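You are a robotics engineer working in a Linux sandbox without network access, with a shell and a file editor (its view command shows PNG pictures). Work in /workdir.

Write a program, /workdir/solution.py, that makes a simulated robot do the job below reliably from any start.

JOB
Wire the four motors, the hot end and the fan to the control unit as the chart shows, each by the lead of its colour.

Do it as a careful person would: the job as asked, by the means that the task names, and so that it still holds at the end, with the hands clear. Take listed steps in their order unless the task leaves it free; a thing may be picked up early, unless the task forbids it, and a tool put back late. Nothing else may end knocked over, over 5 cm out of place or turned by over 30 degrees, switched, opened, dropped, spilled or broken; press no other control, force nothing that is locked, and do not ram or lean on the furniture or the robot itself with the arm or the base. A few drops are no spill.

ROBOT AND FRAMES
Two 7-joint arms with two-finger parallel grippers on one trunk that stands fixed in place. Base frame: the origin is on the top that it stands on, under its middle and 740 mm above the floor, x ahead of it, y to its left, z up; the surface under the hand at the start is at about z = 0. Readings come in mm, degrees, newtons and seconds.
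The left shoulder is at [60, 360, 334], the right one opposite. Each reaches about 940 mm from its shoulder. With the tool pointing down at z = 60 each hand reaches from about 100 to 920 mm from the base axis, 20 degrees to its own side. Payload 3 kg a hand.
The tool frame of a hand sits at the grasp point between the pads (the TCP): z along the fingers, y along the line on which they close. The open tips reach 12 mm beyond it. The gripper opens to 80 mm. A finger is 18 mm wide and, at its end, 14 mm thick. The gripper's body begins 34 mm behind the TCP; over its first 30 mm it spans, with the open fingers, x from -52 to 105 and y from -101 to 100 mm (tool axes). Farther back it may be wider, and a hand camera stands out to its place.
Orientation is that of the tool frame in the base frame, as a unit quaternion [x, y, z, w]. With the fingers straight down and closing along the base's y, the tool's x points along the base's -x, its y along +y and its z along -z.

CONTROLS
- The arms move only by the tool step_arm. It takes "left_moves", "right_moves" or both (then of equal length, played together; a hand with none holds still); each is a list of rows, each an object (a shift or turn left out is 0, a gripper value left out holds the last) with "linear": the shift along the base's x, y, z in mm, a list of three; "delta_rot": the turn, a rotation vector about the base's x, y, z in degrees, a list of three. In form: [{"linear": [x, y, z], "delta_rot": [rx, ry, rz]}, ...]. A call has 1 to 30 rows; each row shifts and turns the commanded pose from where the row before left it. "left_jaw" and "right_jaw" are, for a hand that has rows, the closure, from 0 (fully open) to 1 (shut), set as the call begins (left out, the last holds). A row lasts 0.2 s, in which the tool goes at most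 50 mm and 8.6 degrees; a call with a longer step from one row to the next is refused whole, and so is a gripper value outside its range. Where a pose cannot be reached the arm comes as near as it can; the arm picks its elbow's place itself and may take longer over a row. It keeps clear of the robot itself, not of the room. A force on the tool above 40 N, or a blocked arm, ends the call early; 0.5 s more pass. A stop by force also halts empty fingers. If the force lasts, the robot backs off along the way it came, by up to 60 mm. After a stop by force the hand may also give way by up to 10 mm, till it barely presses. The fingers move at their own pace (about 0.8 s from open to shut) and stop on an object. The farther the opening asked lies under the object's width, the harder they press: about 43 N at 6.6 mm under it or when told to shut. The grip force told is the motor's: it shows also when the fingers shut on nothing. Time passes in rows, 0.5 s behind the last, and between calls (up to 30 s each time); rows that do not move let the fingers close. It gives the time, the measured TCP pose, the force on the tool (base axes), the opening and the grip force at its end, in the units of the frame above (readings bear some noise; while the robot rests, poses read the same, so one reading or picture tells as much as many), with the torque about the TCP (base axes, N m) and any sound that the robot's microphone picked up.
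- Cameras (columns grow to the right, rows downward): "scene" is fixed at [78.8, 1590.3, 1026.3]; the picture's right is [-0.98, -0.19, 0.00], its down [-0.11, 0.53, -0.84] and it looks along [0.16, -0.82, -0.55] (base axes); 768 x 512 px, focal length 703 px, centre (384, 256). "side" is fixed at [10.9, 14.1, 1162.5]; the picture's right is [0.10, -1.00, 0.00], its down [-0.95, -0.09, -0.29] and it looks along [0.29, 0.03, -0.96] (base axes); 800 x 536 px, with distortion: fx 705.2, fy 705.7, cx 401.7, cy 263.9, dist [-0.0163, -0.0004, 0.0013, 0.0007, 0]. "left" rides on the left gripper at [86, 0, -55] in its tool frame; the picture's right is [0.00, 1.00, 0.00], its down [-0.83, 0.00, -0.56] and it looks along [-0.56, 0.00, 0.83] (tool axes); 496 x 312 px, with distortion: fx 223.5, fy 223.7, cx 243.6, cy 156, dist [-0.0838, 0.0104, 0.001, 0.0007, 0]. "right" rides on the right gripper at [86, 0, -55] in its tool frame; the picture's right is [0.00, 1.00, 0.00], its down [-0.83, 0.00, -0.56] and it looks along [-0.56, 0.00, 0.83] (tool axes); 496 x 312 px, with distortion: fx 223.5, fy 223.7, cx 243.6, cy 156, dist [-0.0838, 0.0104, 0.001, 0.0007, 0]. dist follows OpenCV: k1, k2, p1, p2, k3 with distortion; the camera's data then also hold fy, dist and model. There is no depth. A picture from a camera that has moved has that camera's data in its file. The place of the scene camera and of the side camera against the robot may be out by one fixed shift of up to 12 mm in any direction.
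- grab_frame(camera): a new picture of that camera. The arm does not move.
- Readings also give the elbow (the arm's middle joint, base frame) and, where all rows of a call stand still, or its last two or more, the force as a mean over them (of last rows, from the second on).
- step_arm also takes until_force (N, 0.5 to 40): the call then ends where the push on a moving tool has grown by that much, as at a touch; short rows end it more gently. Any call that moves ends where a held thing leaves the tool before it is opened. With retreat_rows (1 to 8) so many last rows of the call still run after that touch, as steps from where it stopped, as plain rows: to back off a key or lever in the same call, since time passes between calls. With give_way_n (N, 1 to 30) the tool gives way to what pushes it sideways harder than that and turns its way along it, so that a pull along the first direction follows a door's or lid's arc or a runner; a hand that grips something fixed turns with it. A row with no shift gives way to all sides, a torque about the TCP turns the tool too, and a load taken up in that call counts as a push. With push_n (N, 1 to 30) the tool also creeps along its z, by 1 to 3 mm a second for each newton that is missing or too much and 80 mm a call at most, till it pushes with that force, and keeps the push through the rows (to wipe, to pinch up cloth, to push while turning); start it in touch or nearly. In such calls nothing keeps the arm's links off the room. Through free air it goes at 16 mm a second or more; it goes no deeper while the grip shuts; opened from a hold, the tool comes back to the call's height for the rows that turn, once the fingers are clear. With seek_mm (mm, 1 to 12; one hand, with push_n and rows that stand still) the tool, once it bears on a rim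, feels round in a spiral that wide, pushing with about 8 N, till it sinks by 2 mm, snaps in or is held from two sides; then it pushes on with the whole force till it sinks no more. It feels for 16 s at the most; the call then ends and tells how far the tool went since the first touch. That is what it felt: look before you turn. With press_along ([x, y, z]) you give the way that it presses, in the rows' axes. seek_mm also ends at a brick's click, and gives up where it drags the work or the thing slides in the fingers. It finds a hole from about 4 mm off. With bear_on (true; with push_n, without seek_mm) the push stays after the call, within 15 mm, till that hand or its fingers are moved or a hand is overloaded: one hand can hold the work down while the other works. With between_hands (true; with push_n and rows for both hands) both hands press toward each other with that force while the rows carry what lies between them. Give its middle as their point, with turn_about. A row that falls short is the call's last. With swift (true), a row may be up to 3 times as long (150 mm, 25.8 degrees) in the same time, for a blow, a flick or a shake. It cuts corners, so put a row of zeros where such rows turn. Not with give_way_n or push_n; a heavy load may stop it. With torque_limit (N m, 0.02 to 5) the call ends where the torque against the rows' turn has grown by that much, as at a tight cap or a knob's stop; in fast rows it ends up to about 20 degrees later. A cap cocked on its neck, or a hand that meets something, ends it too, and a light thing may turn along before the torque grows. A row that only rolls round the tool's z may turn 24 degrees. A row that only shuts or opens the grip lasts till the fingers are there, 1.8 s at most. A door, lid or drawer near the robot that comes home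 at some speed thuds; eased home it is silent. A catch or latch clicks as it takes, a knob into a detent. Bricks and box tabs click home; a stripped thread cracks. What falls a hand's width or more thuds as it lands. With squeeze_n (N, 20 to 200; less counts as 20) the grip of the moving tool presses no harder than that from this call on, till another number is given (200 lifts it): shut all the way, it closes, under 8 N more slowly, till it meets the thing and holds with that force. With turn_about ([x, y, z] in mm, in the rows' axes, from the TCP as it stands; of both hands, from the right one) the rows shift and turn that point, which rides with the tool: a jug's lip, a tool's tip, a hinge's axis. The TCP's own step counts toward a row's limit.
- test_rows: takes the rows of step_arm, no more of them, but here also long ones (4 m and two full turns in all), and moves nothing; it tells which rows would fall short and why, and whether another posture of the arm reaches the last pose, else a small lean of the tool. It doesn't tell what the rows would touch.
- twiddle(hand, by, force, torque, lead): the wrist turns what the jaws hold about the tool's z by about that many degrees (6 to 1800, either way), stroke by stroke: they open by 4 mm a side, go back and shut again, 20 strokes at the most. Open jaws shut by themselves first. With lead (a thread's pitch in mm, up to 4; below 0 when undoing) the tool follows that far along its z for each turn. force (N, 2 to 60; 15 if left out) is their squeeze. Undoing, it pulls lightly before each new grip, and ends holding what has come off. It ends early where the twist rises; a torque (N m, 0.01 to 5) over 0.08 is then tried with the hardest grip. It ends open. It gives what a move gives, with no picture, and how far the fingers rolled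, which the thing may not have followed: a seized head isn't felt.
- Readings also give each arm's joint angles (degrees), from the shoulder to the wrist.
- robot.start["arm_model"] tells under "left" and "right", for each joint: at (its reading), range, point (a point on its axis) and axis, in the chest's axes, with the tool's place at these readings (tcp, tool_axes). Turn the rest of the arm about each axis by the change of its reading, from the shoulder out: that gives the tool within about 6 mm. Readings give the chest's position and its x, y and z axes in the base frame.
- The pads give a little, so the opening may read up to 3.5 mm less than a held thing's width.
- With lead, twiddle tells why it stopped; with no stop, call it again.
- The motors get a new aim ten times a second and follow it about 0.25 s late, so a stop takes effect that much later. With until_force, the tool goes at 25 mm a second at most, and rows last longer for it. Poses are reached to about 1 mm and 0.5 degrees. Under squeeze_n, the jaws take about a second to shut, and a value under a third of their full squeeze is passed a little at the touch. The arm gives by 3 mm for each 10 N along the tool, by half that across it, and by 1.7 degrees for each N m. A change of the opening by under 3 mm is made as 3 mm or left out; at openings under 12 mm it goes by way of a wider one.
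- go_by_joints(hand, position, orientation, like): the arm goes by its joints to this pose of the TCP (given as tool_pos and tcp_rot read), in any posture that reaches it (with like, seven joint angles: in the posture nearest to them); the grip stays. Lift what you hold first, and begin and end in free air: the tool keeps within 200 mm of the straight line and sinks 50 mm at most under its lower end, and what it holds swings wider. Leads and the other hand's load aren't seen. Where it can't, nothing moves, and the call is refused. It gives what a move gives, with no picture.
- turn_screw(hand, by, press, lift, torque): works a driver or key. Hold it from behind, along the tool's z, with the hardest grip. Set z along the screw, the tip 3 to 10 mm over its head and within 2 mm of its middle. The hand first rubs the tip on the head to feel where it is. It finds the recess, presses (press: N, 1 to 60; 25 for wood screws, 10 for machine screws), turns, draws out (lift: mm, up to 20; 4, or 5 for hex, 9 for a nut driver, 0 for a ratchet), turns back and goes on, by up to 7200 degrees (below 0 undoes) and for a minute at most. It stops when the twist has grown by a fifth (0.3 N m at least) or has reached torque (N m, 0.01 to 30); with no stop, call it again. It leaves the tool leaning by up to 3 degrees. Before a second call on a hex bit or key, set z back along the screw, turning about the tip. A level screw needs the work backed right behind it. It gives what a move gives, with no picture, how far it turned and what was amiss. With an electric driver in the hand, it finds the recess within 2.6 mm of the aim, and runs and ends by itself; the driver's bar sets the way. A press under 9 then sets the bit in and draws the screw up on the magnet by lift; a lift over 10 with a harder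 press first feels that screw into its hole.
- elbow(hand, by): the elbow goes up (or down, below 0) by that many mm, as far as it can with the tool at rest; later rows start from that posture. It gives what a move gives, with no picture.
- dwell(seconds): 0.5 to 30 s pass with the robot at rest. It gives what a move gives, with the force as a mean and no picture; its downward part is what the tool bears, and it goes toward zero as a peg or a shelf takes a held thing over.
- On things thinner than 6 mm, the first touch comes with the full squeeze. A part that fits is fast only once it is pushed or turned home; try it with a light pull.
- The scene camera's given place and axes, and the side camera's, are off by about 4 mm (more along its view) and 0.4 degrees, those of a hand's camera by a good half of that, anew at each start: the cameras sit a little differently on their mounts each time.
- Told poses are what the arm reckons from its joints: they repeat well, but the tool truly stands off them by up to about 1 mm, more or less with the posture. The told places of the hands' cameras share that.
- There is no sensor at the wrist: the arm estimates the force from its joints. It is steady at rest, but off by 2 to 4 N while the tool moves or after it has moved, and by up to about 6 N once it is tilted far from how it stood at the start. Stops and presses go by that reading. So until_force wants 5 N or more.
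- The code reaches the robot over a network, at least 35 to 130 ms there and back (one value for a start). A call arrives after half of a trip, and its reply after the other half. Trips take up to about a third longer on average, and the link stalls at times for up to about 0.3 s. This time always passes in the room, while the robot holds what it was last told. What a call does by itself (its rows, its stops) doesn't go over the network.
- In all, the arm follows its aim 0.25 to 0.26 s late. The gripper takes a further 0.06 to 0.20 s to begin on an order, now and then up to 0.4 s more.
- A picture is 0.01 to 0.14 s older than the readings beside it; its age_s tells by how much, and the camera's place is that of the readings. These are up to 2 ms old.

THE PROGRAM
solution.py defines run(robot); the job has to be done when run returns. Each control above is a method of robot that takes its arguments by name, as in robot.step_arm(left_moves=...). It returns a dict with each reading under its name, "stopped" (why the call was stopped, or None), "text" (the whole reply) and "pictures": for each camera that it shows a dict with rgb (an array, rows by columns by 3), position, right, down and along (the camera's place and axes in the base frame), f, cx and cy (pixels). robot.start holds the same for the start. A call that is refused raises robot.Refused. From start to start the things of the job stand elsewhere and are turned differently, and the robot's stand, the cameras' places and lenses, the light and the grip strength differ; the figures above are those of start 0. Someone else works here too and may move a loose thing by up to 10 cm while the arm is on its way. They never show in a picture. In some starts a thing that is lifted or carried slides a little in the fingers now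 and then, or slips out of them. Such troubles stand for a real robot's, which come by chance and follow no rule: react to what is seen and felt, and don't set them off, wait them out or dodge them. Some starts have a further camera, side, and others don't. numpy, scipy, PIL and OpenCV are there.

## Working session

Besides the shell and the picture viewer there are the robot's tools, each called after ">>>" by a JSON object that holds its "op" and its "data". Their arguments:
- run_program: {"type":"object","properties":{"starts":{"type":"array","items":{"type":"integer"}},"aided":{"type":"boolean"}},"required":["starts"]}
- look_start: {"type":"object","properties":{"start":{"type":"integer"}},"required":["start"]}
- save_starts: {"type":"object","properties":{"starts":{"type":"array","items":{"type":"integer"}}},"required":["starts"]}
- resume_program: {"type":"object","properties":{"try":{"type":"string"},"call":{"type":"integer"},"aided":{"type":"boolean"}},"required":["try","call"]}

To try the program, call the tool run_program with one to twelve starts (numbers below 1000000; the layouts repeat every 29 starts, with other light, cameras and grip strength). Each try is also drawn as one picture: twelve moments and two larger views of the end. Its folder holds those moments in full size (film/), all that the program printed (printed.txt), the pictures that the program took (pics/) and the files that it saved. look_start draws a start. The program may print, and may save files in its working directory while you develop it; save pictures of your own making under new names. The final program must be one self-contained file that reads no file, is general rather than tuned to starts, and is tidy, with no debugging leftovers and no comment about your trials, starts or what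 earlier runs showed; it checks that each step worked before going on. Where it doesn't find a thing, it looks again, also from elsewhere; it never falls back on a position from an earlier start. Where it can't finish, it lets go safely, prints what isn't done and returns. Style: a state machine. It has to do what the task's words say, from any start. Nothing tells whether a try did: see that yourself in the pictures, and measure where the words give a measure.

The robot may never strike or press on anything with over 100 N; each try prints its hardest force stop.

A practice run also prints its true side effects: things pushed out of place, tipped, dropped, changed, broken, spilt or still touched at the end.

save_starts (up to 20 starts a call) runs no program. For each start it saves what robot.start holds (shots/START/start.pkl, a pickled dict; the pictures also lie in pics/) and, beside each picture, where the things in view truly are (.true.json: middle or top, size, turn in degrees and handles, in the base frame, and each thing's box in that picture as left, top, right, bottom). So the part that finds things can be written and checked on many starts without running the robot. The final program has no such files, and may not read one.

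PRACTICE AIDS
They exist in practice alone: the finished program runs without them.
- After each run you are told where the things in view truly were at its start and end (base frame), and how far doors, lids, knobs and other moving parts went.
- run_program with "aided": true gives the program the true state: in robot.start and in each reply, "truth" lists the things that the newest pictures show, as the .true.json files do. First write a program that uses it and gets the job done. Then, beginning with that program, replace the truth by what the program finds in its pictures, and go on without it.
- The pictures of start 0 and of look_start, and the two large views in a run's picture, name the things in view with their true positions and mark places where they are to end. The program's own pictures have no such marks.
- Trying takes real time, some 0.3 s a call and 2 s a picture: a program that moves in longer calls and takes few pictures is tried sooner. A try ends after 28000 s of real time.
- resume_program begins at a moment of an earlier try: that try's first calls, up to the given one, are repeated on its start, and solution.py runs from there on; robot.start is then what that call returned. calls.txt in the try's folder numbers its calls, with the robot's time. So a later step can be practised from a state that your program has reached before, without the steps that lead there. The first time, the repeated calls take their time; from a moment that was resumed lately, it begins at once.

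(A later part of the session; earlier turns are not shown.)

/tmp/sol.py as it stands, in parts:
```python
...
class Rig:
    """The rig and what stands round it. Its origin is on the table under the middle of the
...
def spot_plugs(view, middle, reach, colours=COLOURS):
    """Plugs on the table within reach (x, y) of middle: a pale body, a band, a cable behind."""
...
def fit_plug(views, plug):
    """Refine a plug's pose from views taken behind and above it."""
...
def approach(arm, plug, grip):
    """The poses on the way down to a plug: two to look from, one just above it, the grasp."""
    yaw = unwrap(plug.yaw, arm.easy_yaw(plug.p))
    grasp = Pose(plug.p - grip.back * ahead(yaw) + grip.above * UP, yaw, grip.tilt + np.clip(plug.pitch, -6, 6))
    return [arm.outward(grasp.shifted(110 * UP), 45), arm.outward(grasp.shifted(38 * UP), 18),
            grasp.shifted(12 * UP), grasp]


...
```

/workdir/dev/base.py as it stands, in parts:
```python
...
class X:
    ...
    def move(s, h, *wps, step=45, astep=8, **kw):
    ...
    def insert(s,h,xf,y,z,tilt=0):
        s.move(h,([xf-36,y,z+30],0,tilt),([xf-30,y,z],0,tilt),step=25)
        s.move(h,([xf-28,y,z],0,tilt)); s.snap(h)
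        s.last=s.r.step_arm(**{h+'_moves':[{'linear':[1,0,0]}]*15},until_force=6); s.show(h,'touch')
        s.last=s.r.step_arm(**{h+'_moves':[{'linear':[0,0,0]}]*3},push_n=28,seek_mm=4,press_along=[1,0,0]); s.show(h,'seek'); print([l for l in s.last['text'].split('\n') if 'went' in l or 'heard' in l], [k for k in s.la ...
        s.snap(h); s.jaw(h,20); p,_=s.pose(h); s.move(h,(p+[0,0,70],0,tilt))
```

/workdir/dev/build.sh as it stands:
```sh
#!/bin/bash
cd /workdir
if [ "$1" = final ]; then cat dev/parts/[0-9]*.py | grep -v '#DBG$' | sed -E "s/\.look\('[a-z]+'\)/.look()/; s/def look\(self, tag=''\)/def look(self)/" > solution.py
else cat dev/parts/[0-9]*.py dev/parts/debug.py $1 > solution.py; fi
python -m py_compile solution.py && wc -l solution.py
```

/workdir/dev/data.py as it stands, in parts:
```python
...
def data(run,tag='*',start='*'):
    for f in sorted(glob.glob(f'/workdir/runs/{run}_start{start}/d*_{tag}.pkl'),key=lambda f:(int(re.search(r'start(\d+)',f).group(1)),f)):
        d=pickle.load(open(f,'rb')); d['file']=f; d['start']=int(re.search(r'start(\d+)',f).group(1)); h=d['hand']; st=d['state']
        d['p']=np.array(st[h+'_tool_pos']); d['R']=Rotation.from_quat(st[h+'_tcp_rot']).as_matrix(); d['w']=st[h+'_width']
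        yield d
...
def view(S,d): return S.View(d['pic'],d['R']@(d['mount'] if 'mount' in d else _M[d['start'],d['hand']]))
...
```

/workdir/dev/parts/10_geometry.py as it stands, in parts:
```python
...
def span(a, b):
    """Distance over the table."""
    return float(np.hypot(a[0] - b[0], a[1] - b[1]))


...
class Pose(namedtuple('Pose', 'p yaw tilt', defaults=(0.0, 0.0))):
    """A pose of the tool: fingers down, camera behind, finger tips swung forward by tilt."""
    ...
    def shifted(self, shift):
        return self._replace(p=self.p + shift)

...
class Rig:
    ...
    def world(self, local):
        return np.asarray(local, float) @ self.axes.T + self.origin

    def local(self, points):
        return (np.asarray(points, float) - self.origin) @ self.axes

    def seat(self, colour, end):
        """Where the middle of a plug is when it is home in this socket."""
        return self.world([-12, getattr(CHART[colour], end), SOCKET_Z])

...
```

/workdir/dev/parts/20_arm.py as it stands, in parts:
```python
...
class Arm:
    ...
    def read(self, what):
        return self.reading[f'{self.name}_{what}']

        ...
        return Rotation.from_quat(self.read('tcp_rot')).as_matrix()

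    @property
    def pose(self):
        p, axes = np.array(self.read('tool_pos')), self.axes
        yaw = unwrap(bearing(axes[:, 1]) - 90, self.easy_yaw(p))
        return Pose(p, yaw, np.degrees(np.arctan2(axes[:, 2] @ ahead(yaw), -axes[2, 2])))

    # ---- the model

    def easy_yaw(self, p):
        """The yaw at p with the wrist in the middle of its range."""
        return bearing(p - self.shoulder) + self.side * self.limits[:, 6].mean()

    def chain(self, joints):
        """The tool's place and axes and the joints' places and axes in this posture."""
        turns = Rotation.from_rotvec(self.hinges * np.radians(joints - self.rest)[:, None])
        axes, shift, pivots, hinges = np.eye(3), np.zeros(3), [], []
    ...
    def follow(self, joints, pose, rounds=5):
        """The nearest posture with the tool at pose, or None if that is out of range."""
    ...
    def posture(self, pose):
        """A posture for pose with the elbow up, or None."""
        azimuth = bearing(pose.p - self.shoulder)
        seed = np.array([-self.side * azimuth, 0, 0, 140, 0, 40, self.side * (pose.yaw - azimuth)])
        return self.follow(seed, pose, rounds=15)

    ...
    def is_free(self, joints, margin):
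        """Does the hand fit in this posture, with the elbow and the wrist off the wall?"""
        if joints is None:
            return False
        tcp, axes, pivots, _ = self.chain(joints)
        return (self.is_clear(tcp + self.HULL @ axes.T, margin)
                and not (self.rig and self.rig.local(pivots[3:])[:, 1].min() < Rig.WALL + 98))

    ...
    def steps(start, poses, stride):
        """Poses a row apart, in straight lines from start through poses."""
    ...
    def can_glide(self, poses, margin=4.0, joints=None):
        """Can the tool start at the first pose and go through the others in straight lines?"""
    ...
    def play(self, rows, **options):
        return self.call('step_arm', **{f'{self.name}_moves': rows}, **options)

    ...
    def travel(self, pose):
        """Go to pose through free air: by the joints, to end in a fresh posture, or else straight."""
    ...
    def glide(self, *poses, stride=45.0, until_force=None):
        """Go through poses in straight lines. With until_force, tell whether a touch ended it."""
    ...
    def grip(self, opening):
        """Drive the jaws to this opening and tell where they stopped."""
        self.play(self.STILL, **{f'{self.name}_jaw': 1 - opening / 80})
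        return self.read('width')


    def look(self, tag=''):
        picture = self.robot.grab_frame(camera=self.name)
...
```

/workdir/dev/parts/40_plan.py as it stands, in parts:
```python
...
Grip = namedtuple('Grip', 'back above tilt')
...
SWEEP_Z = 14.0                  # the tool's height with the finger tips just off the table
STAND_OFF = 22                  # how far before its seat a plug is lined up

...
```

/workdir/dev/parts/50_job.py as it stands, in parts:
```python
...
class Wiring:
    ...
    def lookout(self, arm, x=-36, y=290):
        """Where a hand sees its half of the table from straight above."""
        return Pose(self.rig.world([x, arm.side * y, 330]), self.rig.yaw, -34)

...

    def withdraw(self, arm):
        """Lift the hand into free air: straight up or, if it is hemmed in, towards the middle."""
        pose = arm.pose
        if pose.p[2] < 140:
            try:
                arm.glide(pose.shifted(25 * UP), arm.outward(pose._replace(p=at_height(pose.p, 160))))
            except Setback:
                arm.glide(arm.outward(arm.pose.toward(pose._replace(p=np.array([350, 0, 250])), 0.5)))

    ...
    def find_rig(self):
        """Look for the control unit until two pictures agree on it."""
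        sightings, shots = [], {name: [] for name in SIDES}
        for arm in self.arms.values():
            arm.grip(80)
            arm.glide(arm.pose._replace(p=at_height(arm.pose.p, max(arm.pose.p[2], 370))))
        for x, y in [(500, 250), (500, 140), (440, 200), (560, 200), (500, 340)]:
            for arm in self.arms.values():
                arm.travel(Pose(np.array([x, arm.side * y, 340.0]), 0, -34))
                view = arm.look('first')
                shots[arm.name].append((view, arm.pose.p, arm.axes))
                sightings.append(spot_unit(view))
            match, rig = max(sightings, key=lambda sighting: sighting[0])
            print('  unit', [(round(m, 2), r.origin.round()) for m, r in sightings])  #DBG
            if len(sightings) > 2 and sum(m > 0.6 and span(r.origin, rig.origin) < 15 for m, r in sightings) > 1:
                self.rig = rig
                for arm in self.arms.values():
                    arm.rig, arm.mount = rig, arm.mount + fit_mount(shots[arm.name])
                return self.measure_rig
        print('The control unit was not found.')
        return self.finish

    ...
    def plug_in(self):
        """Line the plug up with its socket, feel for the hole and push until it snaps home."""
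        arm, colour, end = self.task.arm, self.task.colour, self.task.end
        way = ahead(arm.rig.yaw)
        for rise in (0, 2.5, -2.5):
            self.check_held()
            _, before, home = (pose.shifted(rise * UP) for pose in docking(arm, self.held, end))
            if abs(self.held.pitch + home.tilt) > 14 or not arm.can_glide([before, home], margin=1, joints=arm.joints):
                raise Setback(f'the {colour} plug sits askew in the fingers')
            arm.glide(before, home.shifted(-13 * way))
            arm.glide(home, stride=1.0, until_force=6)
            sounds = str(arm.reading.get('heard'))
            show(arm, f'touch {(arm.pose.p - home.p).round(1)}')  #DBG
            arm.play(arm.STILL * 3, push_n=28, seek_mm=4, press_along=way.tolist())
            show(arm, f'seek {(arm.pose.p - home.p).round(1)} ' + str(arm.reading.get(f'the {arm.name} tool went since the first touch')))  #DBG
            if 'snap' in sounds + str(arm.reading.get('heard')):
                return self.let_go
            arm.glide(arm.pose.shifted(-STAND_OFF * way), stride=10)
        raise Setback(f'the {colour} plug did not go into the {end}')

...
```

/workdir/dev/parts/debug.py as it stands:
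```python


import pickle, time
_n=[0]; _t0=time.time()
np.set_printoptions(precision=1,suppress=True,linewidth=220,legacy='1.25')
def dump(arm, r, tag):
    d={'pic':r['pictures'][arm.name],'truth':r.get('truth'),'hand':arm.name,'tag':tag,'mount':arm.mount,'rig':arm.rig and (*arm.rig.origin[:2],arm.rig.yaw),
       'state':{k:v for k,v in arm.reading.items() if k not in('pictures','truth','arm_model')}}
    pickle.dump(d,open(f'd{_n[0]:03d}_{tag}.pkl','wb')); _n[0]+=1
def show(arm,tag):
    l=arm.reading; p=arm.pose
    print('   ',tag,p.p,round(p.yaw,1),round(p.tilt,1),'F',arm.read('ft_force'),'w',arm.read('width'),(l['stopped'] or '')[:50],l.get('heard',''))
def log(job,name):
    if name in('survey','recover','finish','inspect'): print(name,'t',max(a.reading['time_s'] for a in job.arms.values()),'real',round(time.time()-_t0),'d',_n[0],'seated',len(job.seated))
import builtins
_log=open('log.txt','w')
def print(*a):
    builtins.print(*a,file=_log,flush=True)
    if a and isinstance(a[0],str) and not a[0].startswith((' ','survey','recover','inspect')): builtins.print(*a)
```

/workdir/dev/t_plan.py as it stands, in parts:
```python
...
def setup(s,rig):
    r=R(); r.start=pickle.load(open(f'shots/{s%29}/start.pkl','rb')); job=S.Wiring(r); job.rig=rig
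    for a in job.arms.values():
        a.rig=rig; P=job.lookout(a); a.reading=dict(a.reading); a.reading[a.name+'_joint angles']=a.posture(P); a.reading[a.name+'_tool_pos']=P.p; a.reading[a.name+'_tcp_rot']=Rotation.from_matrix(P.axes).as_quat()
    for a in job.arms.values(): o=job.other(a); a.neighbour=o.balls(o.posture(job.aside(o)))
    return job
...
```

View /workdir/view/a.png

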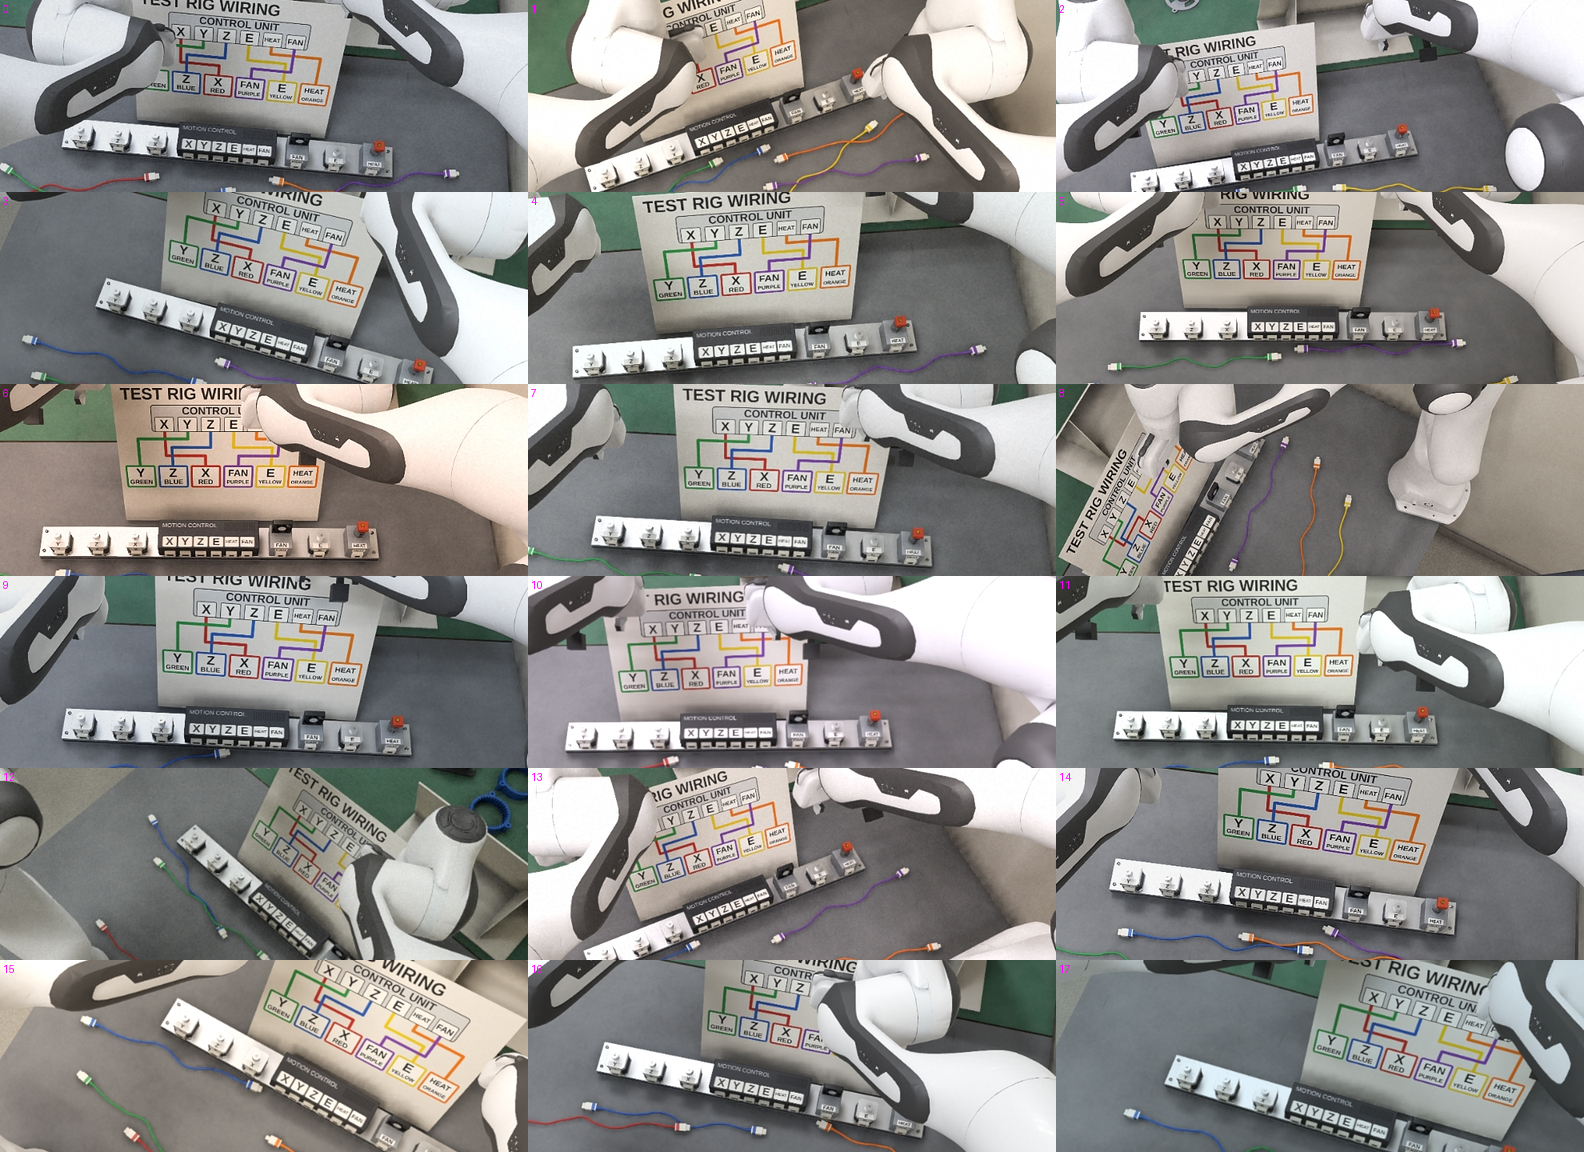

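```bash
cd /workdir; sed 's/Pose(p=array//g; s/array//g' runs/017_start1/log.txt | cut -c1-170; ls runs/017_start1 | head -20
```

```text
  unit [(0.79, ([532., -22.,   0.])), (0.8, ([ 463., -162.,    0.]))]
  unit [(0.79, ([532., -22.,   0.])), (0.8, ([ 463., -162.,    0.])), (0.84, ([ 463., -163.,    0.])), (0.79, ([ 466., -163.,    0.]))]
  rig left 0.58 [ 464.5 -160.4    0. ] 0.07 [-3.3 -0.4  1.6]
  rig right 0.7 [ 464.5 -160.2    0. ] 0.02 [-2.3  2.2  3. ]
survey t 35.0 real 26 d 8 seated 0
  plan sweep left blue None -453 None None
  sweep [436.4  43.8  15.8] 0 13 [312.4  43.8  14. ]
    swept [313.3  44.2  14.2] 0.2 0.3 F [1.3, 0.4, 1.0] w 0.0  
survey t 53.1 real 49 d 10 seated 0
  plan wire_first left red device 60 (([ 232., -149.]), -80.0) Grip(back=2, above=10.3, tilt=0)
  plug [ 229.5 -148.5    6.5] [-71.7   0.   -0.3   0.7   0.7]
    grasp [ 229.1 -146.2   16.9] -71.6 -0.0 F [1.4, 1.0, 1.5] w 14.8  
  held [  2.1  -1.3 -10.8] [-0.2 -1.3 -0.4] [0.6 0.1 0.6] 14.8 [0.2, 0.7, 0.0]
  held [  2.1  -0.2 -10.7] [-0.   1.1  0.1] [0.4 0.1 0.7] 14.8 [-0.5, 1.3, 2.6]
    touch [-6.2 -0.2  0.1] [444.  -10.4  47.8] 0.1 -0.1 F [-0.3, 0.5, 1.1] w 14.8 stopped in row 11 (left hand): the force on the to 
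    seek [0.5 0.  0.9] [6.7, 0.3, 0.9] [450.7 -10.2  48.6] -0.8 -2.5 F [-2.2, -0.6, 2.2] w 14.8 stopped in row 3 (left hand): it sank and bears ag snap
    open [450.7 -10.2  48.6] -0.9 -2.5 F [-1.2, -0.3, 2.3] w 19.8  
survey t 95.5 real 103 d 16 seated 1
  plan wire_second left red unit -1000 (([ 220., -214.]), -90.0) Grip(back=2, above=10.3, tilt=0)
  plug [ 217.3 -212.1    5.8] [-92.5  -0.1   0.5   0.7   0.7]
    grasp [ 217.7 -209.7   15.5] -92.8 -0.2 F [0.5, -0.1, 2.1] w 15.0  
  held [  2.5  -1.2 -10.1] [ 0.  -1.2 -0.3] [-0.2 -0.5  0.6] 15.0 [0.8, 0.8, 1.5]
  held [  2.2   0.1 -10.2] [-0.3  1.3 -0.1] [-0.2  0.2  0.7] 15.0 [2.1, 0.0, 3.0]
    touch [-7.3 -0.1 -0.8] [442.9 -80.6  46.4] 0.1 0.1 F [0.0, 1.7, 1.0] w 15.0 stopped in row 8 (left hand): the force on the too 
    seek [ 1.7  0.2 -0.7] [6.8, 0.5, 0.1] [451.9 -80.3  46.5] -0.0 -0.8 F [-1.8, 2.2, 0.1] w 15.0 stopped in row 3 (left hand): it sank and bears ag snap
    open [451.9 -80.3  46.4] -0.0 -0.8 F [-0.5, 1.5, 0.8] w 20.1  
survey t 126.4 real 138 d 22 seated 2
  plan wire_first left green device 51 (([402., 249.]), 60.0) Grip(back=2, above=10.3, tilt=0)
  plug [401.4 251.6   5.1] [58.4  0.   0.3  0.6  0.6]
    grasp [400.5 249.9  15.6] 58.7 0.0 F [0.0, -0.1, 2.6] w 15.0  
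  held [  2.    0.1 -10.8] [ 0.   0.1 -0.2] [ 0.4 -0.1  0.6] 15.0 [0.2, 0.1, 1.1]
  held [  1.6   0.1 -10.7] [-0.3  0.   0. ] [0.5 0.5 0.7] 15.0 [1.2, 1.4, 1.7]
    touch [-4.   0.3 -0.2] [446.5 149.8  47.5] -0.3 0.1 F [1.0, 0.1, 1.0] w 15.0 stopped in row 13 (left hand): the force on the to 
    seek [-0.8  0.3  1.6] [2.8, -0.4, 1.7] [449.7 149.8  49.3] 0.1 -4.9 F [-1.5, 0.7, 1.9] w 15.0 stopped in row 3 (left hand): it sank and bears ag 
  held [  1.3   0.1 -11.2] [-0.3  0.  -0.5] [ 0.3 -3.   0.7] 15.0 [1.7, 0.3, 2.0]
    touch [-5.9 -0.1 -0.3] [444.3 149.4  50.3] -0.3 3.0 F [-1.6, 1.6, 0.1] w 15.0 stopped in row 10 (left hand): the force on the to 
    seek [-0.2  0.3 -2. ] [5.8, 0.7, -1.3] [450.  149.8  48.6] -0.3 -0.2 F [-0.8, 1.0, 2.5] w 15.0 stopped in row 3 (left hand): it sank and bears ag 
  held [  1.6  -0.2 -11. ] [ 0.3 -0.3  0.2] [ 0.7 -5.9  0.6] 15.0 [2.0, 0.9, 1.6]
    touch [-6.1 -0.2  0.5] [443.3 149.7  45.8] 0.1 6.3 F [-0.3, 0.7, 5.8] w 15.0 stopped in row 9 (left hand): the force on the too 
    seek [ 2.4 -0.3  1.4] [6.9, -0.3, 0.7] [451.8 149.6  46.7] 0.0 3.7 F [-0.8, 0.1, 2.7] w 15.0 stopped in row 3 (left hand): it sank and bears ag snap
    open [451.8 149.6  46.7] 0.0 3.6 F [-0.4, 0.1, 2.1] w 20.1  
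survey t 197.7 real 234 d 30 seated 3
  plan wire_second left green unit -1000 (([200., -60.]), -110.0) Grip(back=2, above=10.3, tilt=0)
  plug [200.1 -62.1   5.8] [-104.3   -0.4    0.2    0.7    0.6]
    grasp [201.1 -60.5  16.5] -104.2 -0.4 F [-0.1, 1.8, 2.7] w 15.0  
  held [  2.   -1.  -10.6] [ 0.2 -1.   0.1] [0.9 0.1 0.5] 15.0 [0.5, 0.3, 3.0]
  held [  1.7  -0.2 -10.9] [-0.4  0.8 -0.3] [-0.2  0.7  0.7] 15.0 [1.2, 1.3, 2.4]
    touch [-5.4  0.4 -0.8] [ 445.3 -111.8   47.1] 0.3 0.2 F [-1.1, 0.5, 2.0] w 15.0 stopped in row 11 (left hand): the force on the to 
    seek [ 1.7 -0.4 -0.5] [6.4, -0.5, 0.1] [ 452.4 -112.6   47.4] 0.2 -1.1 F [-0.7, 0.9, 2.1] w 15.0 stopped in row 3 (left hand): it sank and bears ag snap
    open [ 452.3 -112.8   47.4] 0.2 -1.1 F [-0.8, -0.1, 2.3] w 19.9  
survey t 232.6 real 283 d 36 seated 4
  plan wire_first right yellow device 99 (([ 275., -136.]), 120.0) Grip(back=2, above=10.3, tilt=0)
  plug [ 275.2 -137.1    5.2] [111.7   0.4   3.2   0.6   0.7]
    grasp [ 276.4 -138.3   15. ] 111.5 0.5 F [-1.1, -1.7, -0.1] w 15.0  
  held [  1.5   0.7 -10.1] [ 0.   0.7 -0.3] [ 0.4 -0.1  0.7] 15.0 [-1.2, -2.5, 1.4]
  held [  1.2  -0.1 -10.2] [-0.3 -0.8 -0.1] [ 0.2 -0.1  0.7] 15.0 [-0.9, -0.2, 0.6]
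    touch [-5.  -0.1 -1. ] [ 446.3 -390.2   46.2] 0.0 0.1 F [-0.7, -0.9, -2.6] w 15.0 stopped in row 11 (right hand): the force on the t 
    seek [ 1.5 -0.3 -0.8] [6.4, -0.1, 0.0] [ 452.8 -390.4   46.4] -0.1 -0.7 F [-2.0, 0.1, -1.5] w 15.0 stopped in row 3 (right hand): it sank and bears a snap
    open [ 452.9 -390.4   46.5] -0.1 -0.7 F [-0.1, -0.2, -1.1] w 20.1  
survey t 273.3 real 334 d 42 seated 5
  plan wire_second right yellow unit -1000 (([ 284., -128.]), 90.0) Grip(back=2, above=10.3, tilt=0)
  plug [ 285.5 -128.5    5.4] [87.2  0.5  2.1  0.6  0.7]
    grasp [ 285.9 -129.8   15.4] 87.1 0.7 F [-1.3, -1.1, -0.1] w 15.0  
  held [ 1.4  0.4 -9.9] [0.2 0.4 0.2] [-0.4 -0.2  0.7] 15.0 [-0.1, -1.6, 0.5]
  held [  1.1   0.6 -10.4] [-0.3  0.2 -0.5] [ 1.5 -0.3  0.7] 15.0 [0.4, -0.6, -0.5]
    touch [-5.  -0.5 -0.8] [ 446.3 -177.2   46.6] 0.2 0.1 F [-2.6, -1.1, -0.7] w 15.0 stopped in row 12 (right hand): the force on the t 
    seek [ 1.9  0.2 -0.2] [6.7, 0.3, 0.5] [ 453.2 -176.5   47.2] 0.2 -2.7 F [-0.4, -1.4, -0.6] w 15.0 stopped in row 3 (right hand): it sank and bears a snap
    open [ 453.2 -176.5   47.1] 0.2 -2.7 F [-0.4, -0.9, -0.7] w 20.1  
survey t 306.3 real 374 d 48 seated 6
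  plan wire_first right blue device 146 (([320., 140.]), 80.0) Grip(back=2, above=10.3, tilt=0)
  plug [320.2 141.5   4.9] [75.6  0.1 -0.2  0.7  0.7]
    grasp [319.4 139.6  15. ] 75.5 0.1 F [-3.4, -1.1, 1.9] w 15.0  
  held [  2.4  -0.3 -10. ] [ 0.4 -0.3  0.1] [-1.8 -2.4  0.6] 15.0 [-1.7, -0.6, -0.3]
  held [ 2.6 -0.3 -9.5] [0.2 0.  0.5] [-0.4  0.2  0.8] 15.0 [-1.3, -0.6, -1.1]
    touch [-4.2 -0.2 -0.9] [445.6  69.9  45.6] -0.2 -0.1 F [-3.8, -1.0, -2.8] w 15.0 stopped in row 13 (right hand): the force on the t 
    seek [ 2.4 -0.3 -0.9] [6.5, -0.1, 0.0] [452.2  69.8  45.6] -0.1 -0.5 F [-3.4, -1.8, -1.3] w 15.0 stopped in row 3 (right hand): it sank and bears a snap
    open [452.2  69.8  45.6] 0.0 -0.5 F [-2.1, -0.9, -0.9] w 20.1  
survey t 346.4 real 432 d 54 seated 7
  travel fallback left ([464.6, 300.1, 380. ]), yaw=-0.11459152082899493, tilt=0.0) ([428.4, 129.8, 330. ]), yaw=0.01923665148646943, tilt=-34)
Setback: the left arm did not arrive: out of reach
recover t 347.6 real 432 d 54 seated 7
survey t 347.6 real 432 d 54 seated 7
  travel fallback left ([447. , 215.3, 355.7]), yaw=0.0, tilt=-16.5517856541504) ([428.4, 129.8, 330. ]), yaw=0.01923665148646943, tilt=-34)
Setback: the left arm did not arrive: out of reach
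recover t 348.4 real 433 d 54 seated 7
survey t 348.4 real 433 d 54 seated 7
  travel fallback left ([446.6, 216.1, 355.3]), yaw=0.016487417051067155, tilt=-16.551832581505902) ([428.4, 129.8, 330. ]), yaw=0.01923665148646943, tilt=-34)
Setback: the left arm did not arrive: out of reach
recover t 349.2 real 433 d 54 seated 7
survey t 349.2 real 433 d 54 seated 7
  travel fallback left ([446.6, 216.1, 355.3]), yaw=0.016487417051067155, tilt=-16.551832581505902) ([428.4, 129.8, 330. ]), yaw=0.01923665148646943, tilt=-34)
Setback: the left arm did not arrive: out of reach
recover t 350.0 real 434 d 54 seated 7
survey t 350.0 real 434 d 54 seated 7
  travel fallback left ([446.6, 216.1, 355.3]), yaw=1.4210854715202004e-14, tilt=-16.5517856541504) ([428.4, 129.8, 330. ]), yaw=0.01923665148646943, tilt=-34)
Setback: the left arm did not arrive: out of reach
recover t 350.9 real 434 d 54 seated 7
survey t 350.9 real 434 d 54 seated 7
  travel fallback left ([446.6, 216.1, 355.3]), yaw=0.016487417051067155, tilt=-16.551832581505902) ([428.4, 129.8, 330. ]), yaw=0.01923665148646943, tilt=-34)
Setback: the left arm did not arrive: out of reach
recover t 351.6 real 435 d 54 seated 7
survey t 351.6 real 435 d 54 seated 7
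  travel fallback left ([446.6, 216.1, 355.3]), yaw=1.4210854715202004e-14, tilt=-16.5517856541504) ([428.4, 129.8, 330. ]), yaw=0.01923665148646943, tilt=-34)
Setback: the left arm did not arrive: out of reach
recover t 352.4 real 435 d 54 seated 7
survey t 352.4 real 435 d 54 seated 7
  travel fallback left ([446.6, 216.1, 355.3]), yaw=1.4210854715202004e-14, tilt=-16.5517856541504) ([428.4, 129.8, 330. ]), yaw=0.01923665148646943, tilt=-34)
Setback: the left arm did not arrive: out of reach
finish t 353.2 real 436 d 54 seated 7
Not done: blue lead at the control unit, orange lead at the hot end, orange lead at the control unit, purple lead at the fan, purple lead at the control unit
calls.txt
d000_first.pkl
d001_first.pkl
d002_first.pkl
d003_first.pkl
d004_rig.pkl
d005_rig.pkl
d006_rig.pkl
d007_rig.pkl
d008_survey.pkl
d009_survey.pkl
d010_survey.pkl
d011_survey.pkl
d012_high.pkl
d013_low.pkl
d014_held.pkl
d015_held.pkl
d016_survey.pkl
d017_survey.pkl
d018_high.pkl
```

```bash
cd /workdir; python - <<'E'
import re
def sub(f,a,b,n=1):
    s=open(f).read(); assert s.count(a)>=1,(f,a); open(f,'w').write(s.replace(a,b) if n==0 else s.replace(a,b,n))
sub('dev/parts/10_geometry.py','self.world([-12, getattr','self.world([-10, getattr')
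sub('dev/parts/40_plan.py','STAND_OFF = 22 ','STAND_OFF = 24 ')
J='dev/parts/50_job.py'
sub(J,"""            match, rig = max(sightings, key=lambda sighting: sighting[0])
            print('  unit', [(round(m, 2), r.origin.round()) for m, r in sightings])  #DBG
            if len(sightings) > 2 and sum(m > 0.6 and span(r.origin, rig.origin) < 15 for m, r in sightings) > 1:
""","""            support, rig = max(((sum(m for m, r in sightings if m > 0.6 and span(r.origin, rig.origin) < 15), rig)
                                for _, rig in sightings), key=lambda entry: entry[0])
            print('  unit', [(round(m, 2), r.origin.round()) for m, r in sightings])  #DBG
            if len(sightings) > 2 and support > 1.2:
""")
sub(J,"""        for arm in self.arms.values():
            if span(arm.pose.p, self.lookout(arm, x, y).p) > 5 or abs(arm.pose.p[2] - 330) > 5:
                arm.travel(self.lookout(arm, x, y))
""","""        for arm in self.innermost_first():
            if np.linalg.norm(arm.pose.p - self.lookout(arm, x, y).p) > 5:
                arm.travel(self.lookout(arm, x, y))
""")
sub(J,"""    def withdraw(self, arm):""","""    def innermost_first(self):
        \"\"\"The arms, the one first that has to leave the middle before the other can move.\"\"\"
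        return sorted(self.arms.values(), key=lambda arm: arm.side * self.rig.local(arm.pose.p)[1])

    def withdraw(self, arm):""")
sub(J,"""            arm.glide(before, home.shifted(-13 * way))
            arm.glide(home, stride=1.0, until_force=6)
            sounds = str(arm.reading.get('heard'))
            show(arm, f'touch {(arm.pose.p - home.p).round(1)}')  #DBG
            arm.play(arm.STILL * 3, push_n=28, seek_mm=4, press_along=way.tolist())
            show(arm, f'seek {(arm.pose.p - home.p).round(1)} ' + str(arm.reading.get(f'the {arm.name} tool went since the first touch')))  #DBG
            if 'snap' in sounds + str(arm.reading.get('heard')):
                return self.let_go
""","""            arm.glide(before, home.shifted(-11 * way))
            arm.glide(home.shifted(5 * way), stride=1.0, until_force=28)
            show(arm, f'push {(arm.pose.p - home.p).round(1)}')  #DBG
            if not arm.heard('snap'):
                arm.play(arm.STILL * 3, push_n=30, seek_mm=4, press_along=way.tolist())
                show(arm, f'seek {(arm.pose.p - home.p).round(1)} ' + str(arm.reading.get(f'the {arm.name} tool went since the first touch')))  #DBG
            if arm.heard('snap'):
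                return self.let_go
""")
sub('dev/parts/20_arm.py',"""    # ---- the model
""","""    def heard(self, sound):
        return sound in str(self.reading.get('heard'))

    # ---- the model
""")
sub('dev/parts/20_arm.py',"""        return self.read('width')


""","""        return self.read('width')

""")
E
dev/build.sh; cat > dev/lg.sh <<'E'
#!/bin/bash
# compact log: lg.sh RUN_startS [grep pattern]
sed 's/Pose(p=array//g; s/array//g; s/stopped in row [0-9]* ([a-z]* hand): //; s/Grip(back=//; s/above=//; s/tilt=//g' /workdir/runs/$1/log.txt | grep -v '^    open\|grasp \[' | grep "${2:-.}" | cut -c1-${3:-150}
E
chmod +x dev/lg.sh
```

```text
1189 solution.py
```

>>> {"op": "run_program", "data": {"starts": [1], "aided": true}}

```text
start 1: the program ran to its end; ended at 1455 s after 1100 calls; force stops 1, the hardest at 40 N; side effects: none; picture: runs/018_start1/film.png
truly, at the start (base frame, mm): red lead middle [173.0, 25.0, 3.0]; red plug middle [231.0, -149.0, 6.0], turned -161.0 degrees; red plug middle [115.0, 198.0, 6.0], turned 19.0 degrees; green lead middle [427.0, 88.0, 3.0]; green plug middle [447.0, -94.0, 6.0], turned -174.0 degrees; green plug middle [408.0, 270.0, 6.0], turned 6.0 degrees; blue lead middle [418.0, -30.0, 3.0]; blue plug middle [438.0, -212.0, 6.0], turned -174.0 degrees; blue plug middle [398.0, 152.0, 6.0], turned 6.0 degrees; yellow lead middle [339.0, -309.0, 3.0]; yellow plug middle [401.0, -481.0, 6.0], turned -160.0 degrees; yellow plug middle [276.0, -137.0, 6.0], turned 20.0 degrees; orange lead middle [391.0, -433.0, 4.0]; orange plug middle [407.0, -614.0, 6.0], turned -179.0 degrees; orange plug middle [401.0, -248.0, 6.0], turned 1.0 degrees; purple lead middle [315.0, -380.0, 4.0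]
truly, at the end (base frame, mm): red lead middle [203.0, -101.0, 3.0]; red plug middle [185.0, -282.0, 6.0], turned -179.0 degrees; red plug middle [233.0, 78.0, 6.0], turned -10.0 degrees; green lead middle [397.0, 243.0, 3.0]; green plug middle [330.0, 78.0, 6.0], turned 170.0 degrees; green plug middle [499.0, 394.0, 6.0], turned -36.0 degrees; blue lead middle [209.0, -61.0, 7.0]; blue plug middle [117.0, 21.0, 7.0], turned -147.0 degrees; blue plug middle [265.0, 37.0, 7.0], turned -170.0 degrees; yellow lead middle [325.0, -326.0, 3.0]; yellow plug middle [408.0, -470.0, 6.0], turned -121.0 degrees; yellow plug middle [305.0, -148.0, 6.0], turned 8.0 degrees; orange lead middle [290.0, -488.0, 19.0]; orange plug middle [454.0, -471.0, 36.0], turned -88.0 degrees; orange plug middle [129.0, -421.0, 6.0], turned 64.0 degrees; purple lead middle [331.0, -273.0, 12.0]
Setback: the hand does not fit at the green plug
Setback: the hand does not fit at the green plug
Setback: the hand does not fit at the red plug
Setback: the jaws stopped at 17.7 mm, not at the width of the blue plug
finish t 1447.5 real 1535 d 281 seated 2
Not done: red lead at the motor X, red lead at the control unit, green lead at the motor Y, green lead at the control unit, blue lead at the motor Z, blue lead at the control unit, yellow lead at the motor E, yellow lead at the control unit, orange lead at the control unit, purple lead at the control unit
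```

```bash
cd /workdir; dev/lg.sh 018_start1 'plan\|Setb\|push\|seek\|sweep' 130 | head -120
```

```text
  plan sweep left blue None -452 None None
  sweep [433.6  47.9  15.8] 0 13 [309.6  48.2  14. ]
  plan wire_first right purple device 70 (([ 344., -201.]), 80.0) 9, 10.3, 9)
    push [-7.8  0.6  0. ] [ 436.8 -309.5   46.9] 0.2 11.9 F [-2.5, 0.0, 0.4] w 15.0 the force on the t 
    seek [ 0.6 -0.5 -2. ] [8.3, -1.0, -2.0] [ 445.2 -310.6   44.9] 0.1 10.4 F [-4.1, -1.0, 4.1] w 15.0 it sank and bears a snap
  plan shift right purple None -850 (([274., -60.]), 80.0) 2, 10.3, 0)
  plan shift right purple None -825 (([293., -40.]), 90.0) 2, 12, 0)
  plan shift right purple None -715 (([295., -39.]), 90.0) 2, 12, 0)
  plan shift right purple None -850 (([ 326., -151.]), 60.0) 2, 10.3, 0)
  plan shift right purple None -740 (([ 327., -156.]), 50.0) 2, 10.3, 0)
  plan shift right purple None -850 (([ 356., -146.]), 40.0) 2, 10.3, 0)
  plan shift right purple None -740 (([ 354., -145.]), 40.0) 2, 10.3, 0)
  plan wire_first right orange device 192 (([ 403., -615.]), -90.0) 9, 10.3, 9)
    push [-8.2 -0.4 -0.9] [ 436.6 -470.5   46.2] -0.3 11.5 F [-0.8, -1.3, 0.2] w 15.0 the force on the t 
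    seek [ 1.2 -0.2 -2.4] [8.9, 0.0, -1.5] [ 446.  -470.3   44.7] -0.2 8.3 F [-1.5, -0.5, 1.5] w 15.0 it sank and bears a snap
  plan sweep left orange None -363 None None
  sweep [ 266.9 -277.7   14. ] 0 0 [ 325.9 -277.9   14. ]
  plan shift left red None 210 (([ 230., -150.]), -80.0) 2, 10.3, 0)
  plan shift left red None 204 (([ 260., -240.]), -80.0) 2, 10.3, 0)
  plan shift right orange None -825 (([ 343., -237.]), 70.0) 2, 12, 0)
  plan sweep left orange None -86 None None
  sweep [ 332.7 -371.9   14. ] 0 0 [ 283.7 -371.8   14. ]
  plan shift left green None 221 (([396., 248.]), 60.0) 2, 10.3, 0)
Setback: the hand does not fit at the green plug
  plan shift right blue None 328 (([314., 137.]), 80.0) 2, 12, 0)
  plan shift right blue None 316 (([232., 119.]), 80.0) 2, 10.3, 0)
  plan sweep left purple None 330 None None
  sweep [ 323.1 -185.9   14. ] 0 0 [ 258.1 -185.7   14. ]
  plan shift left blue None 200 (([ 391., -155.]), -30.0) 2, 10.3, 0)
  plan shift left blue None 210 (([ 331., -163.]), -30.0) 2, 10.3, 0)
  plan shift right blue None 278 (([219., 146.]), 90.0) 2, 10.3, 0)
  plan shift left blue None 312 (([ 334., -168.]), -40.0) 2, 10.3, 0)
  plan shift left blue None 198 (([ 332., -202.]), -40.0) 2, 10.3, 0)
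  plan shift left green None 285 (([397., 248.]), 50.0) 2, 10.3, 0)
Setback: the hand does not fit at the green plug
  plan sweep left orange None 244 None None
  sweep [ 201.1 -173.6   14. ] 0 0 [ 311.1 -173.8   14. ]
  plan shift left blue None 321 (([ 352., -214.]), -80.0) 2, 12, 0)
  plan sweep right yellow None -381 None None
  sweep [ 400.6 -410.    14. ] 0 0 [ 351.6 -409.9   14. ]
  plan shift left blue None 204 (([ 261., -170.]), -50.0) 2, 10.3, 0)
  plan shift right blue None 274 (([252., 162.]), 60.0) 2, 10.3, 0)
  plan shift left blue None 204 (([ 266., -219.]), -40.0) 2, 10.3, 0)
  plan shift left blue None 213 (([ 395., -200.]), -20.0) 2, 10.3, 0)
  plan shift right blue None 283 (([259.,  91.]), 90.0) 2, 10.3, 0)
  plan shift left red None 391 (([ 295., -246.]), -90.0) 2, 12, 0)
  plan shift left red None 199 (([ 261., -201.]), -90.0) 2, 10.3, 0)
  plan shift left red None 235 (([ 261., -160.]), -50.0) 2, 12, 0)
  plan shift right red None 281 (([132., 169.]), 100.0) 2, 10.3, 0)
  plan shift right red None 272 (([265.,  52.]), 70.0) 2, 10.3, 0)
  plan shift right yellow None 327 (([ 348., -469.]), -80.0) 2, 12, 0)
  plan shift left red None 340 (([258.,  45.]), 40.0) 2, 12, 0)
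  plan shift left red None 204 (([294., -36.]), 10.0) 2, 10.3, 0)
  plan shift left red None 314 (([298., -35.]), 10.0) 2, 10.3, 0)
  plan shift left red None 202 (([295.,  10.]), 20.0) 2, 10.3, 0)
  plan shift left red None 313 (([293.,  10.]), 30.0) 2, 10.3, 0)
  plan shift left red None 206 (([260.,  12.]), 40.0) 2, 10.3, 0)
  plan shift left red None 341 (([260.,  -1.]), 40.0) 2, 12, 0)
  plan shift left red None 219 (([330.,  41.]), 40.0) 2, 12, 0)
  plan shift left red None 332 (([329.,  46.]), 30.0) 2, 12, 0)
  plan shift left red None 217 (([365.,  42.]), 30.0) 2, 10.3, 0)
  plan shift left red None 327 (([365.,  41.]), 30.0) 2, 10.3, 0)
  plan shift left red None 213 (([395.,  40.]), 30.0) 2, 10.3, 0)
  plan shift left red None 323 (([ 249., -256.]), -90.0) 2, 10.3, 0)
Setback: the hand does not fit at the red plug
  plan sweep left red None 393 None None
  sweep [ 219.1 -179.6   14. ] 0 0 [ 268.1 -179.8   14. ]
  plan shift left blue None 371 (([ 381., -200.]), -30.0) 2, 10.3, 0)
  plan shift left blue None 384 (([247.,  95.]), 110.0) 2, 10.3, 0)
  plan shift left blue None 298 (([276.,  41.]), 100.0) 2, 12, 0)
Setback: the jaws stopped at 17.7 mm, not at the width of the blue plug
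  plan sweep left green None 407 None None
  sweep [379.5  -6.   14. ] 0 0 [269.5  -5.8  14. ]
  plan shift left red None 248 (([310.,  70.]), 60.0) 2, 12, 0)
  plan shift left red None 226 (([335.,  12.]), 30.0) 2, 10.3, 0)
  plan shift left green None 247 (([262., -85.]), -100.0) 2, 12, 0)
  plan shift left green None 205 (([330.,  75.]), -100.0) 2, 10.3, 0)
```

```bash
cd /workdir; dev/lg.sh 018_start1 | grep -B3 -A2 'Setb' | head -40; cat dev/t_why.py; cat dev/t_plan.py
```

```text
    swept [ 283.7 -372.2   13.3] -0.1 0.0 F [2.6, 0.0, 1.3] w 0.0  
survey t 412.9 real 453 d 76 seated 2
  plan shift left green None 221 (([396., 248.]), 60.0) 2, 10.3, 0)
Setback: the hand does not fit at the green plug
recover t 424.9 real 462 d 79 seated 2
survey t 426.8 real 463 d 79 seated 2
--
  held [ 2.2 -0.5 -9.3] [ 0.2 -0.5  0.2] [ 0.5 -0.2  0.7] 15.0 [1.7, 0.7, 1.2]
survey t 615.8 real 667 d 116 seated 2
  plan shift left green None 285 (([397., 248.]), 50.0) 2, 10.3, 0)
Setback: the hand does not fit at the green plug
recover t 626.0 real 675 d 119 seated 2
survey t 627.8 real 676 d 119 seated 2
--
survey t 1238.1 real 1316 d 243 seated 2
  plan shift left red None 323 (([ 249., -256.]), -90.0) 2, 10.3, 0)
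  travel fallback left ([430.1, 130.1, 330.1]), yaw=-0.2527283491754133, -34.079171053513484) ([ 249.2, -254. ,  125.8]), yaw=-89.99999999999999, 0.0)
Setback: the hand does not fit at the red plug
recover t 1249.2 real 1324 d 246 seated 2
survey t 1251.1 real 1325 d 246 seated 2
--
survey t 1319.4 real 1399 d 258 seated 2
  plan shift left blue None 298 (([276.,  41.]), 100.0) 2, 12, 0)
  plug [276.   45.    7.7] [96.1  2.4 10.5  0.5  0.5]
Setback: the jaws stopped at 17.7 mm, not at the width of the blue plug
recover t 1342.0 real 1415 d 262 seated 2
survey t 1344.3 real 1417 d 262 seated 2
import sys,time; sys.path.insert(0,'dev')
from t_plan import *
def why(self,poses,margin=4.0):
    j=self.posture(poses[0]); last=j
    if j is None: return ('start',poses[0])
    for pose in [poses[0]]+self.steps(poses[0],poses[1:],45):
        j=self.follow(j,pose)
        if j is None: return ('ik',pose.p.round(),round(pose.yaw),round(pose.tilt),round(S.span(pose.p,self.shoulder)),last.round())
        if not self.is_free(j,margin):
            nb=self.neighbour; self.neighbour=np.zeros((0,4)); k=self.is_free(j,margin); self.neighbour=nb
            return ('other arm' if k else 'hit',self.rig.local(pose.p).round(),round(pose.yaw),round(pose.tilt),self.rig.local(self.chain(j)[2][3]).round(),j.round())
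        last=j
def feas(self,arm,poses):
    w=why(arm,poses)
    if w: print('     ',w); return False
    r=arm.route(arm.joints,arm.pose,poses[0])
    if not r: print('     no route',poses[0])
    return r
if __name__=='__main__':
  S.Planner.feasible=feas; D=load()
  for s,c in [(1,'purple'),(9,'orange'),(20,'yellow'),(20,'orange'),(20,'purple'),(22,'purple'),(27,'purple'),(27,'orange'),(28,'orange'),(28,'purple'),(27,'red'),(23,'blue')]:
    vs,rig=D[s]; job=setup(s,rig); sv=S.Survey(vs,rig); pl=S.Planner(sv,job.arms,set(),[],[]); arm=job.arms[S.CHART[c].hand]; print(s,c)
    for p in sv.plugs[c]:
        w=why(arm,S.approach(arm,p,pl.grip(p,None)))
        if w: print('   grasp',w); continue
        L=pl.landings(c); pl.landings=lambda c:L[:1]; pl.wire_first(arm,p,'device'); del pl.landings

  print(sv.rig.local(sv.cables['blue'])[::25,:2].round().tolist()); pl.sweep('blue',sv.plugs['blue'])
import sys,time; sys.path.insert(0,'dev')
from t_survey import *
class R:
    class Refused(Exception): pass
def setup(s,rig):
    r=R(); r.start=pickle.load(open(f'shots/{s%29}/start.pkl','rb')); job=S.Wiring(r); job.rig=rig
    for a in job.arms.values():
        a.rig=rig; P=job.lookout(a); a.reading=dict(a.reading); a.reading[a.name+'_joint angles']=a.posture(P); a.reading[a.name+'_tool_pos']=P.p; a.reading[a.name+'_tcp_rot']=Rotation.from_matrix(P.axes).as_quat()
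    for a in job.arms.values(): o=job.other(a); a.neighbour=o.balls(o.posture(job.aside(o)))
    return job
if __name__=='__main__':
  for s,(vs,rig) in load().items():
    job=setup(s,rig); sv=S.Survey(vs,rig); pl=S.Planner(sv,job.arms,set(),[],[]); print('==',s,round(rig.origin[1]))
    for c in S.COLOURS:
        t=time.time(); res=None
        for cost,plan,*a in sorted(pl.options(c),key=lambda o:o[0]):
            k=plan(*a)
            if k: res=(plan.__name__,k.arm.name==S.CHART[c].hand,round(cost)); break
        if not res or res[0]!='wire_first' or not res[1]: print('  ',c,res,round(time.time()-t,1),k and k.plug is None and (rig.local(k.path[2].p),rig.local(k.path[3].p)[0].round(),k.path[2].tilt,round(k.path[2].yaw)))
```

```bash
cd /workdir; cat >> dev/parts/debug.py <<'E'
def why(self,poses,margin=4.0,j=None):
    j=self.posture(poses[0]) if j is None else j; last=j
    if j is None: return ('start',poses[0])
    for pose in [poses[0]]+self.steps(poses[0],poses[1:],45):
        j=self.follow(j,pose)
        if j is None: return ('ik',pose.p.round(),round(pose.yaw),round(pose.tilt),round(span(pose.p,self.shoulder)),last.round())
        if not self.is_free(j,margin):
            nb=self.neighbour; self.neighbour=np.zeros((0,4)); k=self.is_free(j,margin); self.neighbour=nb
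            return ('other arm' if k else 'hit',self.rig.local(pose.p).round(),round(pose.yaw),round(pose.tilt),self.rig.local(self.chain(j)[2][3]).round(),j.round())
        last=j
E
python - <<'E'
import sys; sys.path.insert(0,'dev')
from t_why import *
for d in data('018','high'):
    if d['file'].endswith(('d078_high.pkl','d245_high.pkl')):
        c,p,y=('green',[396,248,5.5],60) if '078' in d['file'] else ('red',[249,-256,5.5],-90)
        v=view(S,d); rig=S.Rig(*d['rig']); job=setup(1,rig); arm=job.arms[d['hand']]
        s=S.spot_plugs(v,p[:2],(25,25),[c]); pl=S.fit_plug([v],s[0]); print(pl)
        j=np.array(d['state'][d['hand']+'_joint angles'])
        for m in (4,2,0): print(why(arm,S.approach(arm,pl,S.Grip(2,10.3,0)),m))
        print(arm.can_glide(S.approach(arm,pl,S.Grip(2,10.3,0)),2,j),j)
E
```

```text
Plug(colour='green', p=array([397.11, 250.36,   5.45]), yaw=np.float64(55.156435842783615), match=0.6295032479496112, pitch=np.float64(-0.14976465800722383), roll=np.float64(0.36613626564531304))
('hit', array([-68., 409.,  28.]), 55, 0, array([-246.,  468.,  615.]), array([ 18.,  16.,   0., 161.,   1.,   3.,  72.]))
('hit', array([-68., 409.,  28.]), 55, 0, array([-246.,  468.,  615.]), array([ 18.,  16.,   0., 161.,   1.,   3.,  72.]))
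None
False [ 17.1  -6.7   1.7 164.7   0.5  21.8  78.3]
Plug(colour='red', p=array([ 247.79, -256.26,    5.92]), yaw=np.float64(-85.28047329530632), match=0.7100557776599493, pitch=np.float64(-0.18989486487608648), roll=np.float64(-0.15909353832677917))
('other arm', array([-217.,  -94.,  126.]), -85, 0, array([-336.,  296.,  561.]), array([ 73.,  31.,  -0., 106.,  -0.,  43., -12.]))
('other arm', array([-217.,  -94.,   90.]), -85, 0, array([-331.,  281.,  545.]), array([ 73.,  35.,  -0., 106.,  -0.,  39., -12.]))
('other arm', array([-217.,  -94.,   54.]), -85, 0, array([-327.,  267.,  526.]), array([ 73.,  39.,  -0., 105.,  -0.,  36., -12.]))
False [ 55.1  33.   19.2 105.9 -14.9  43.8  -7.6]
```

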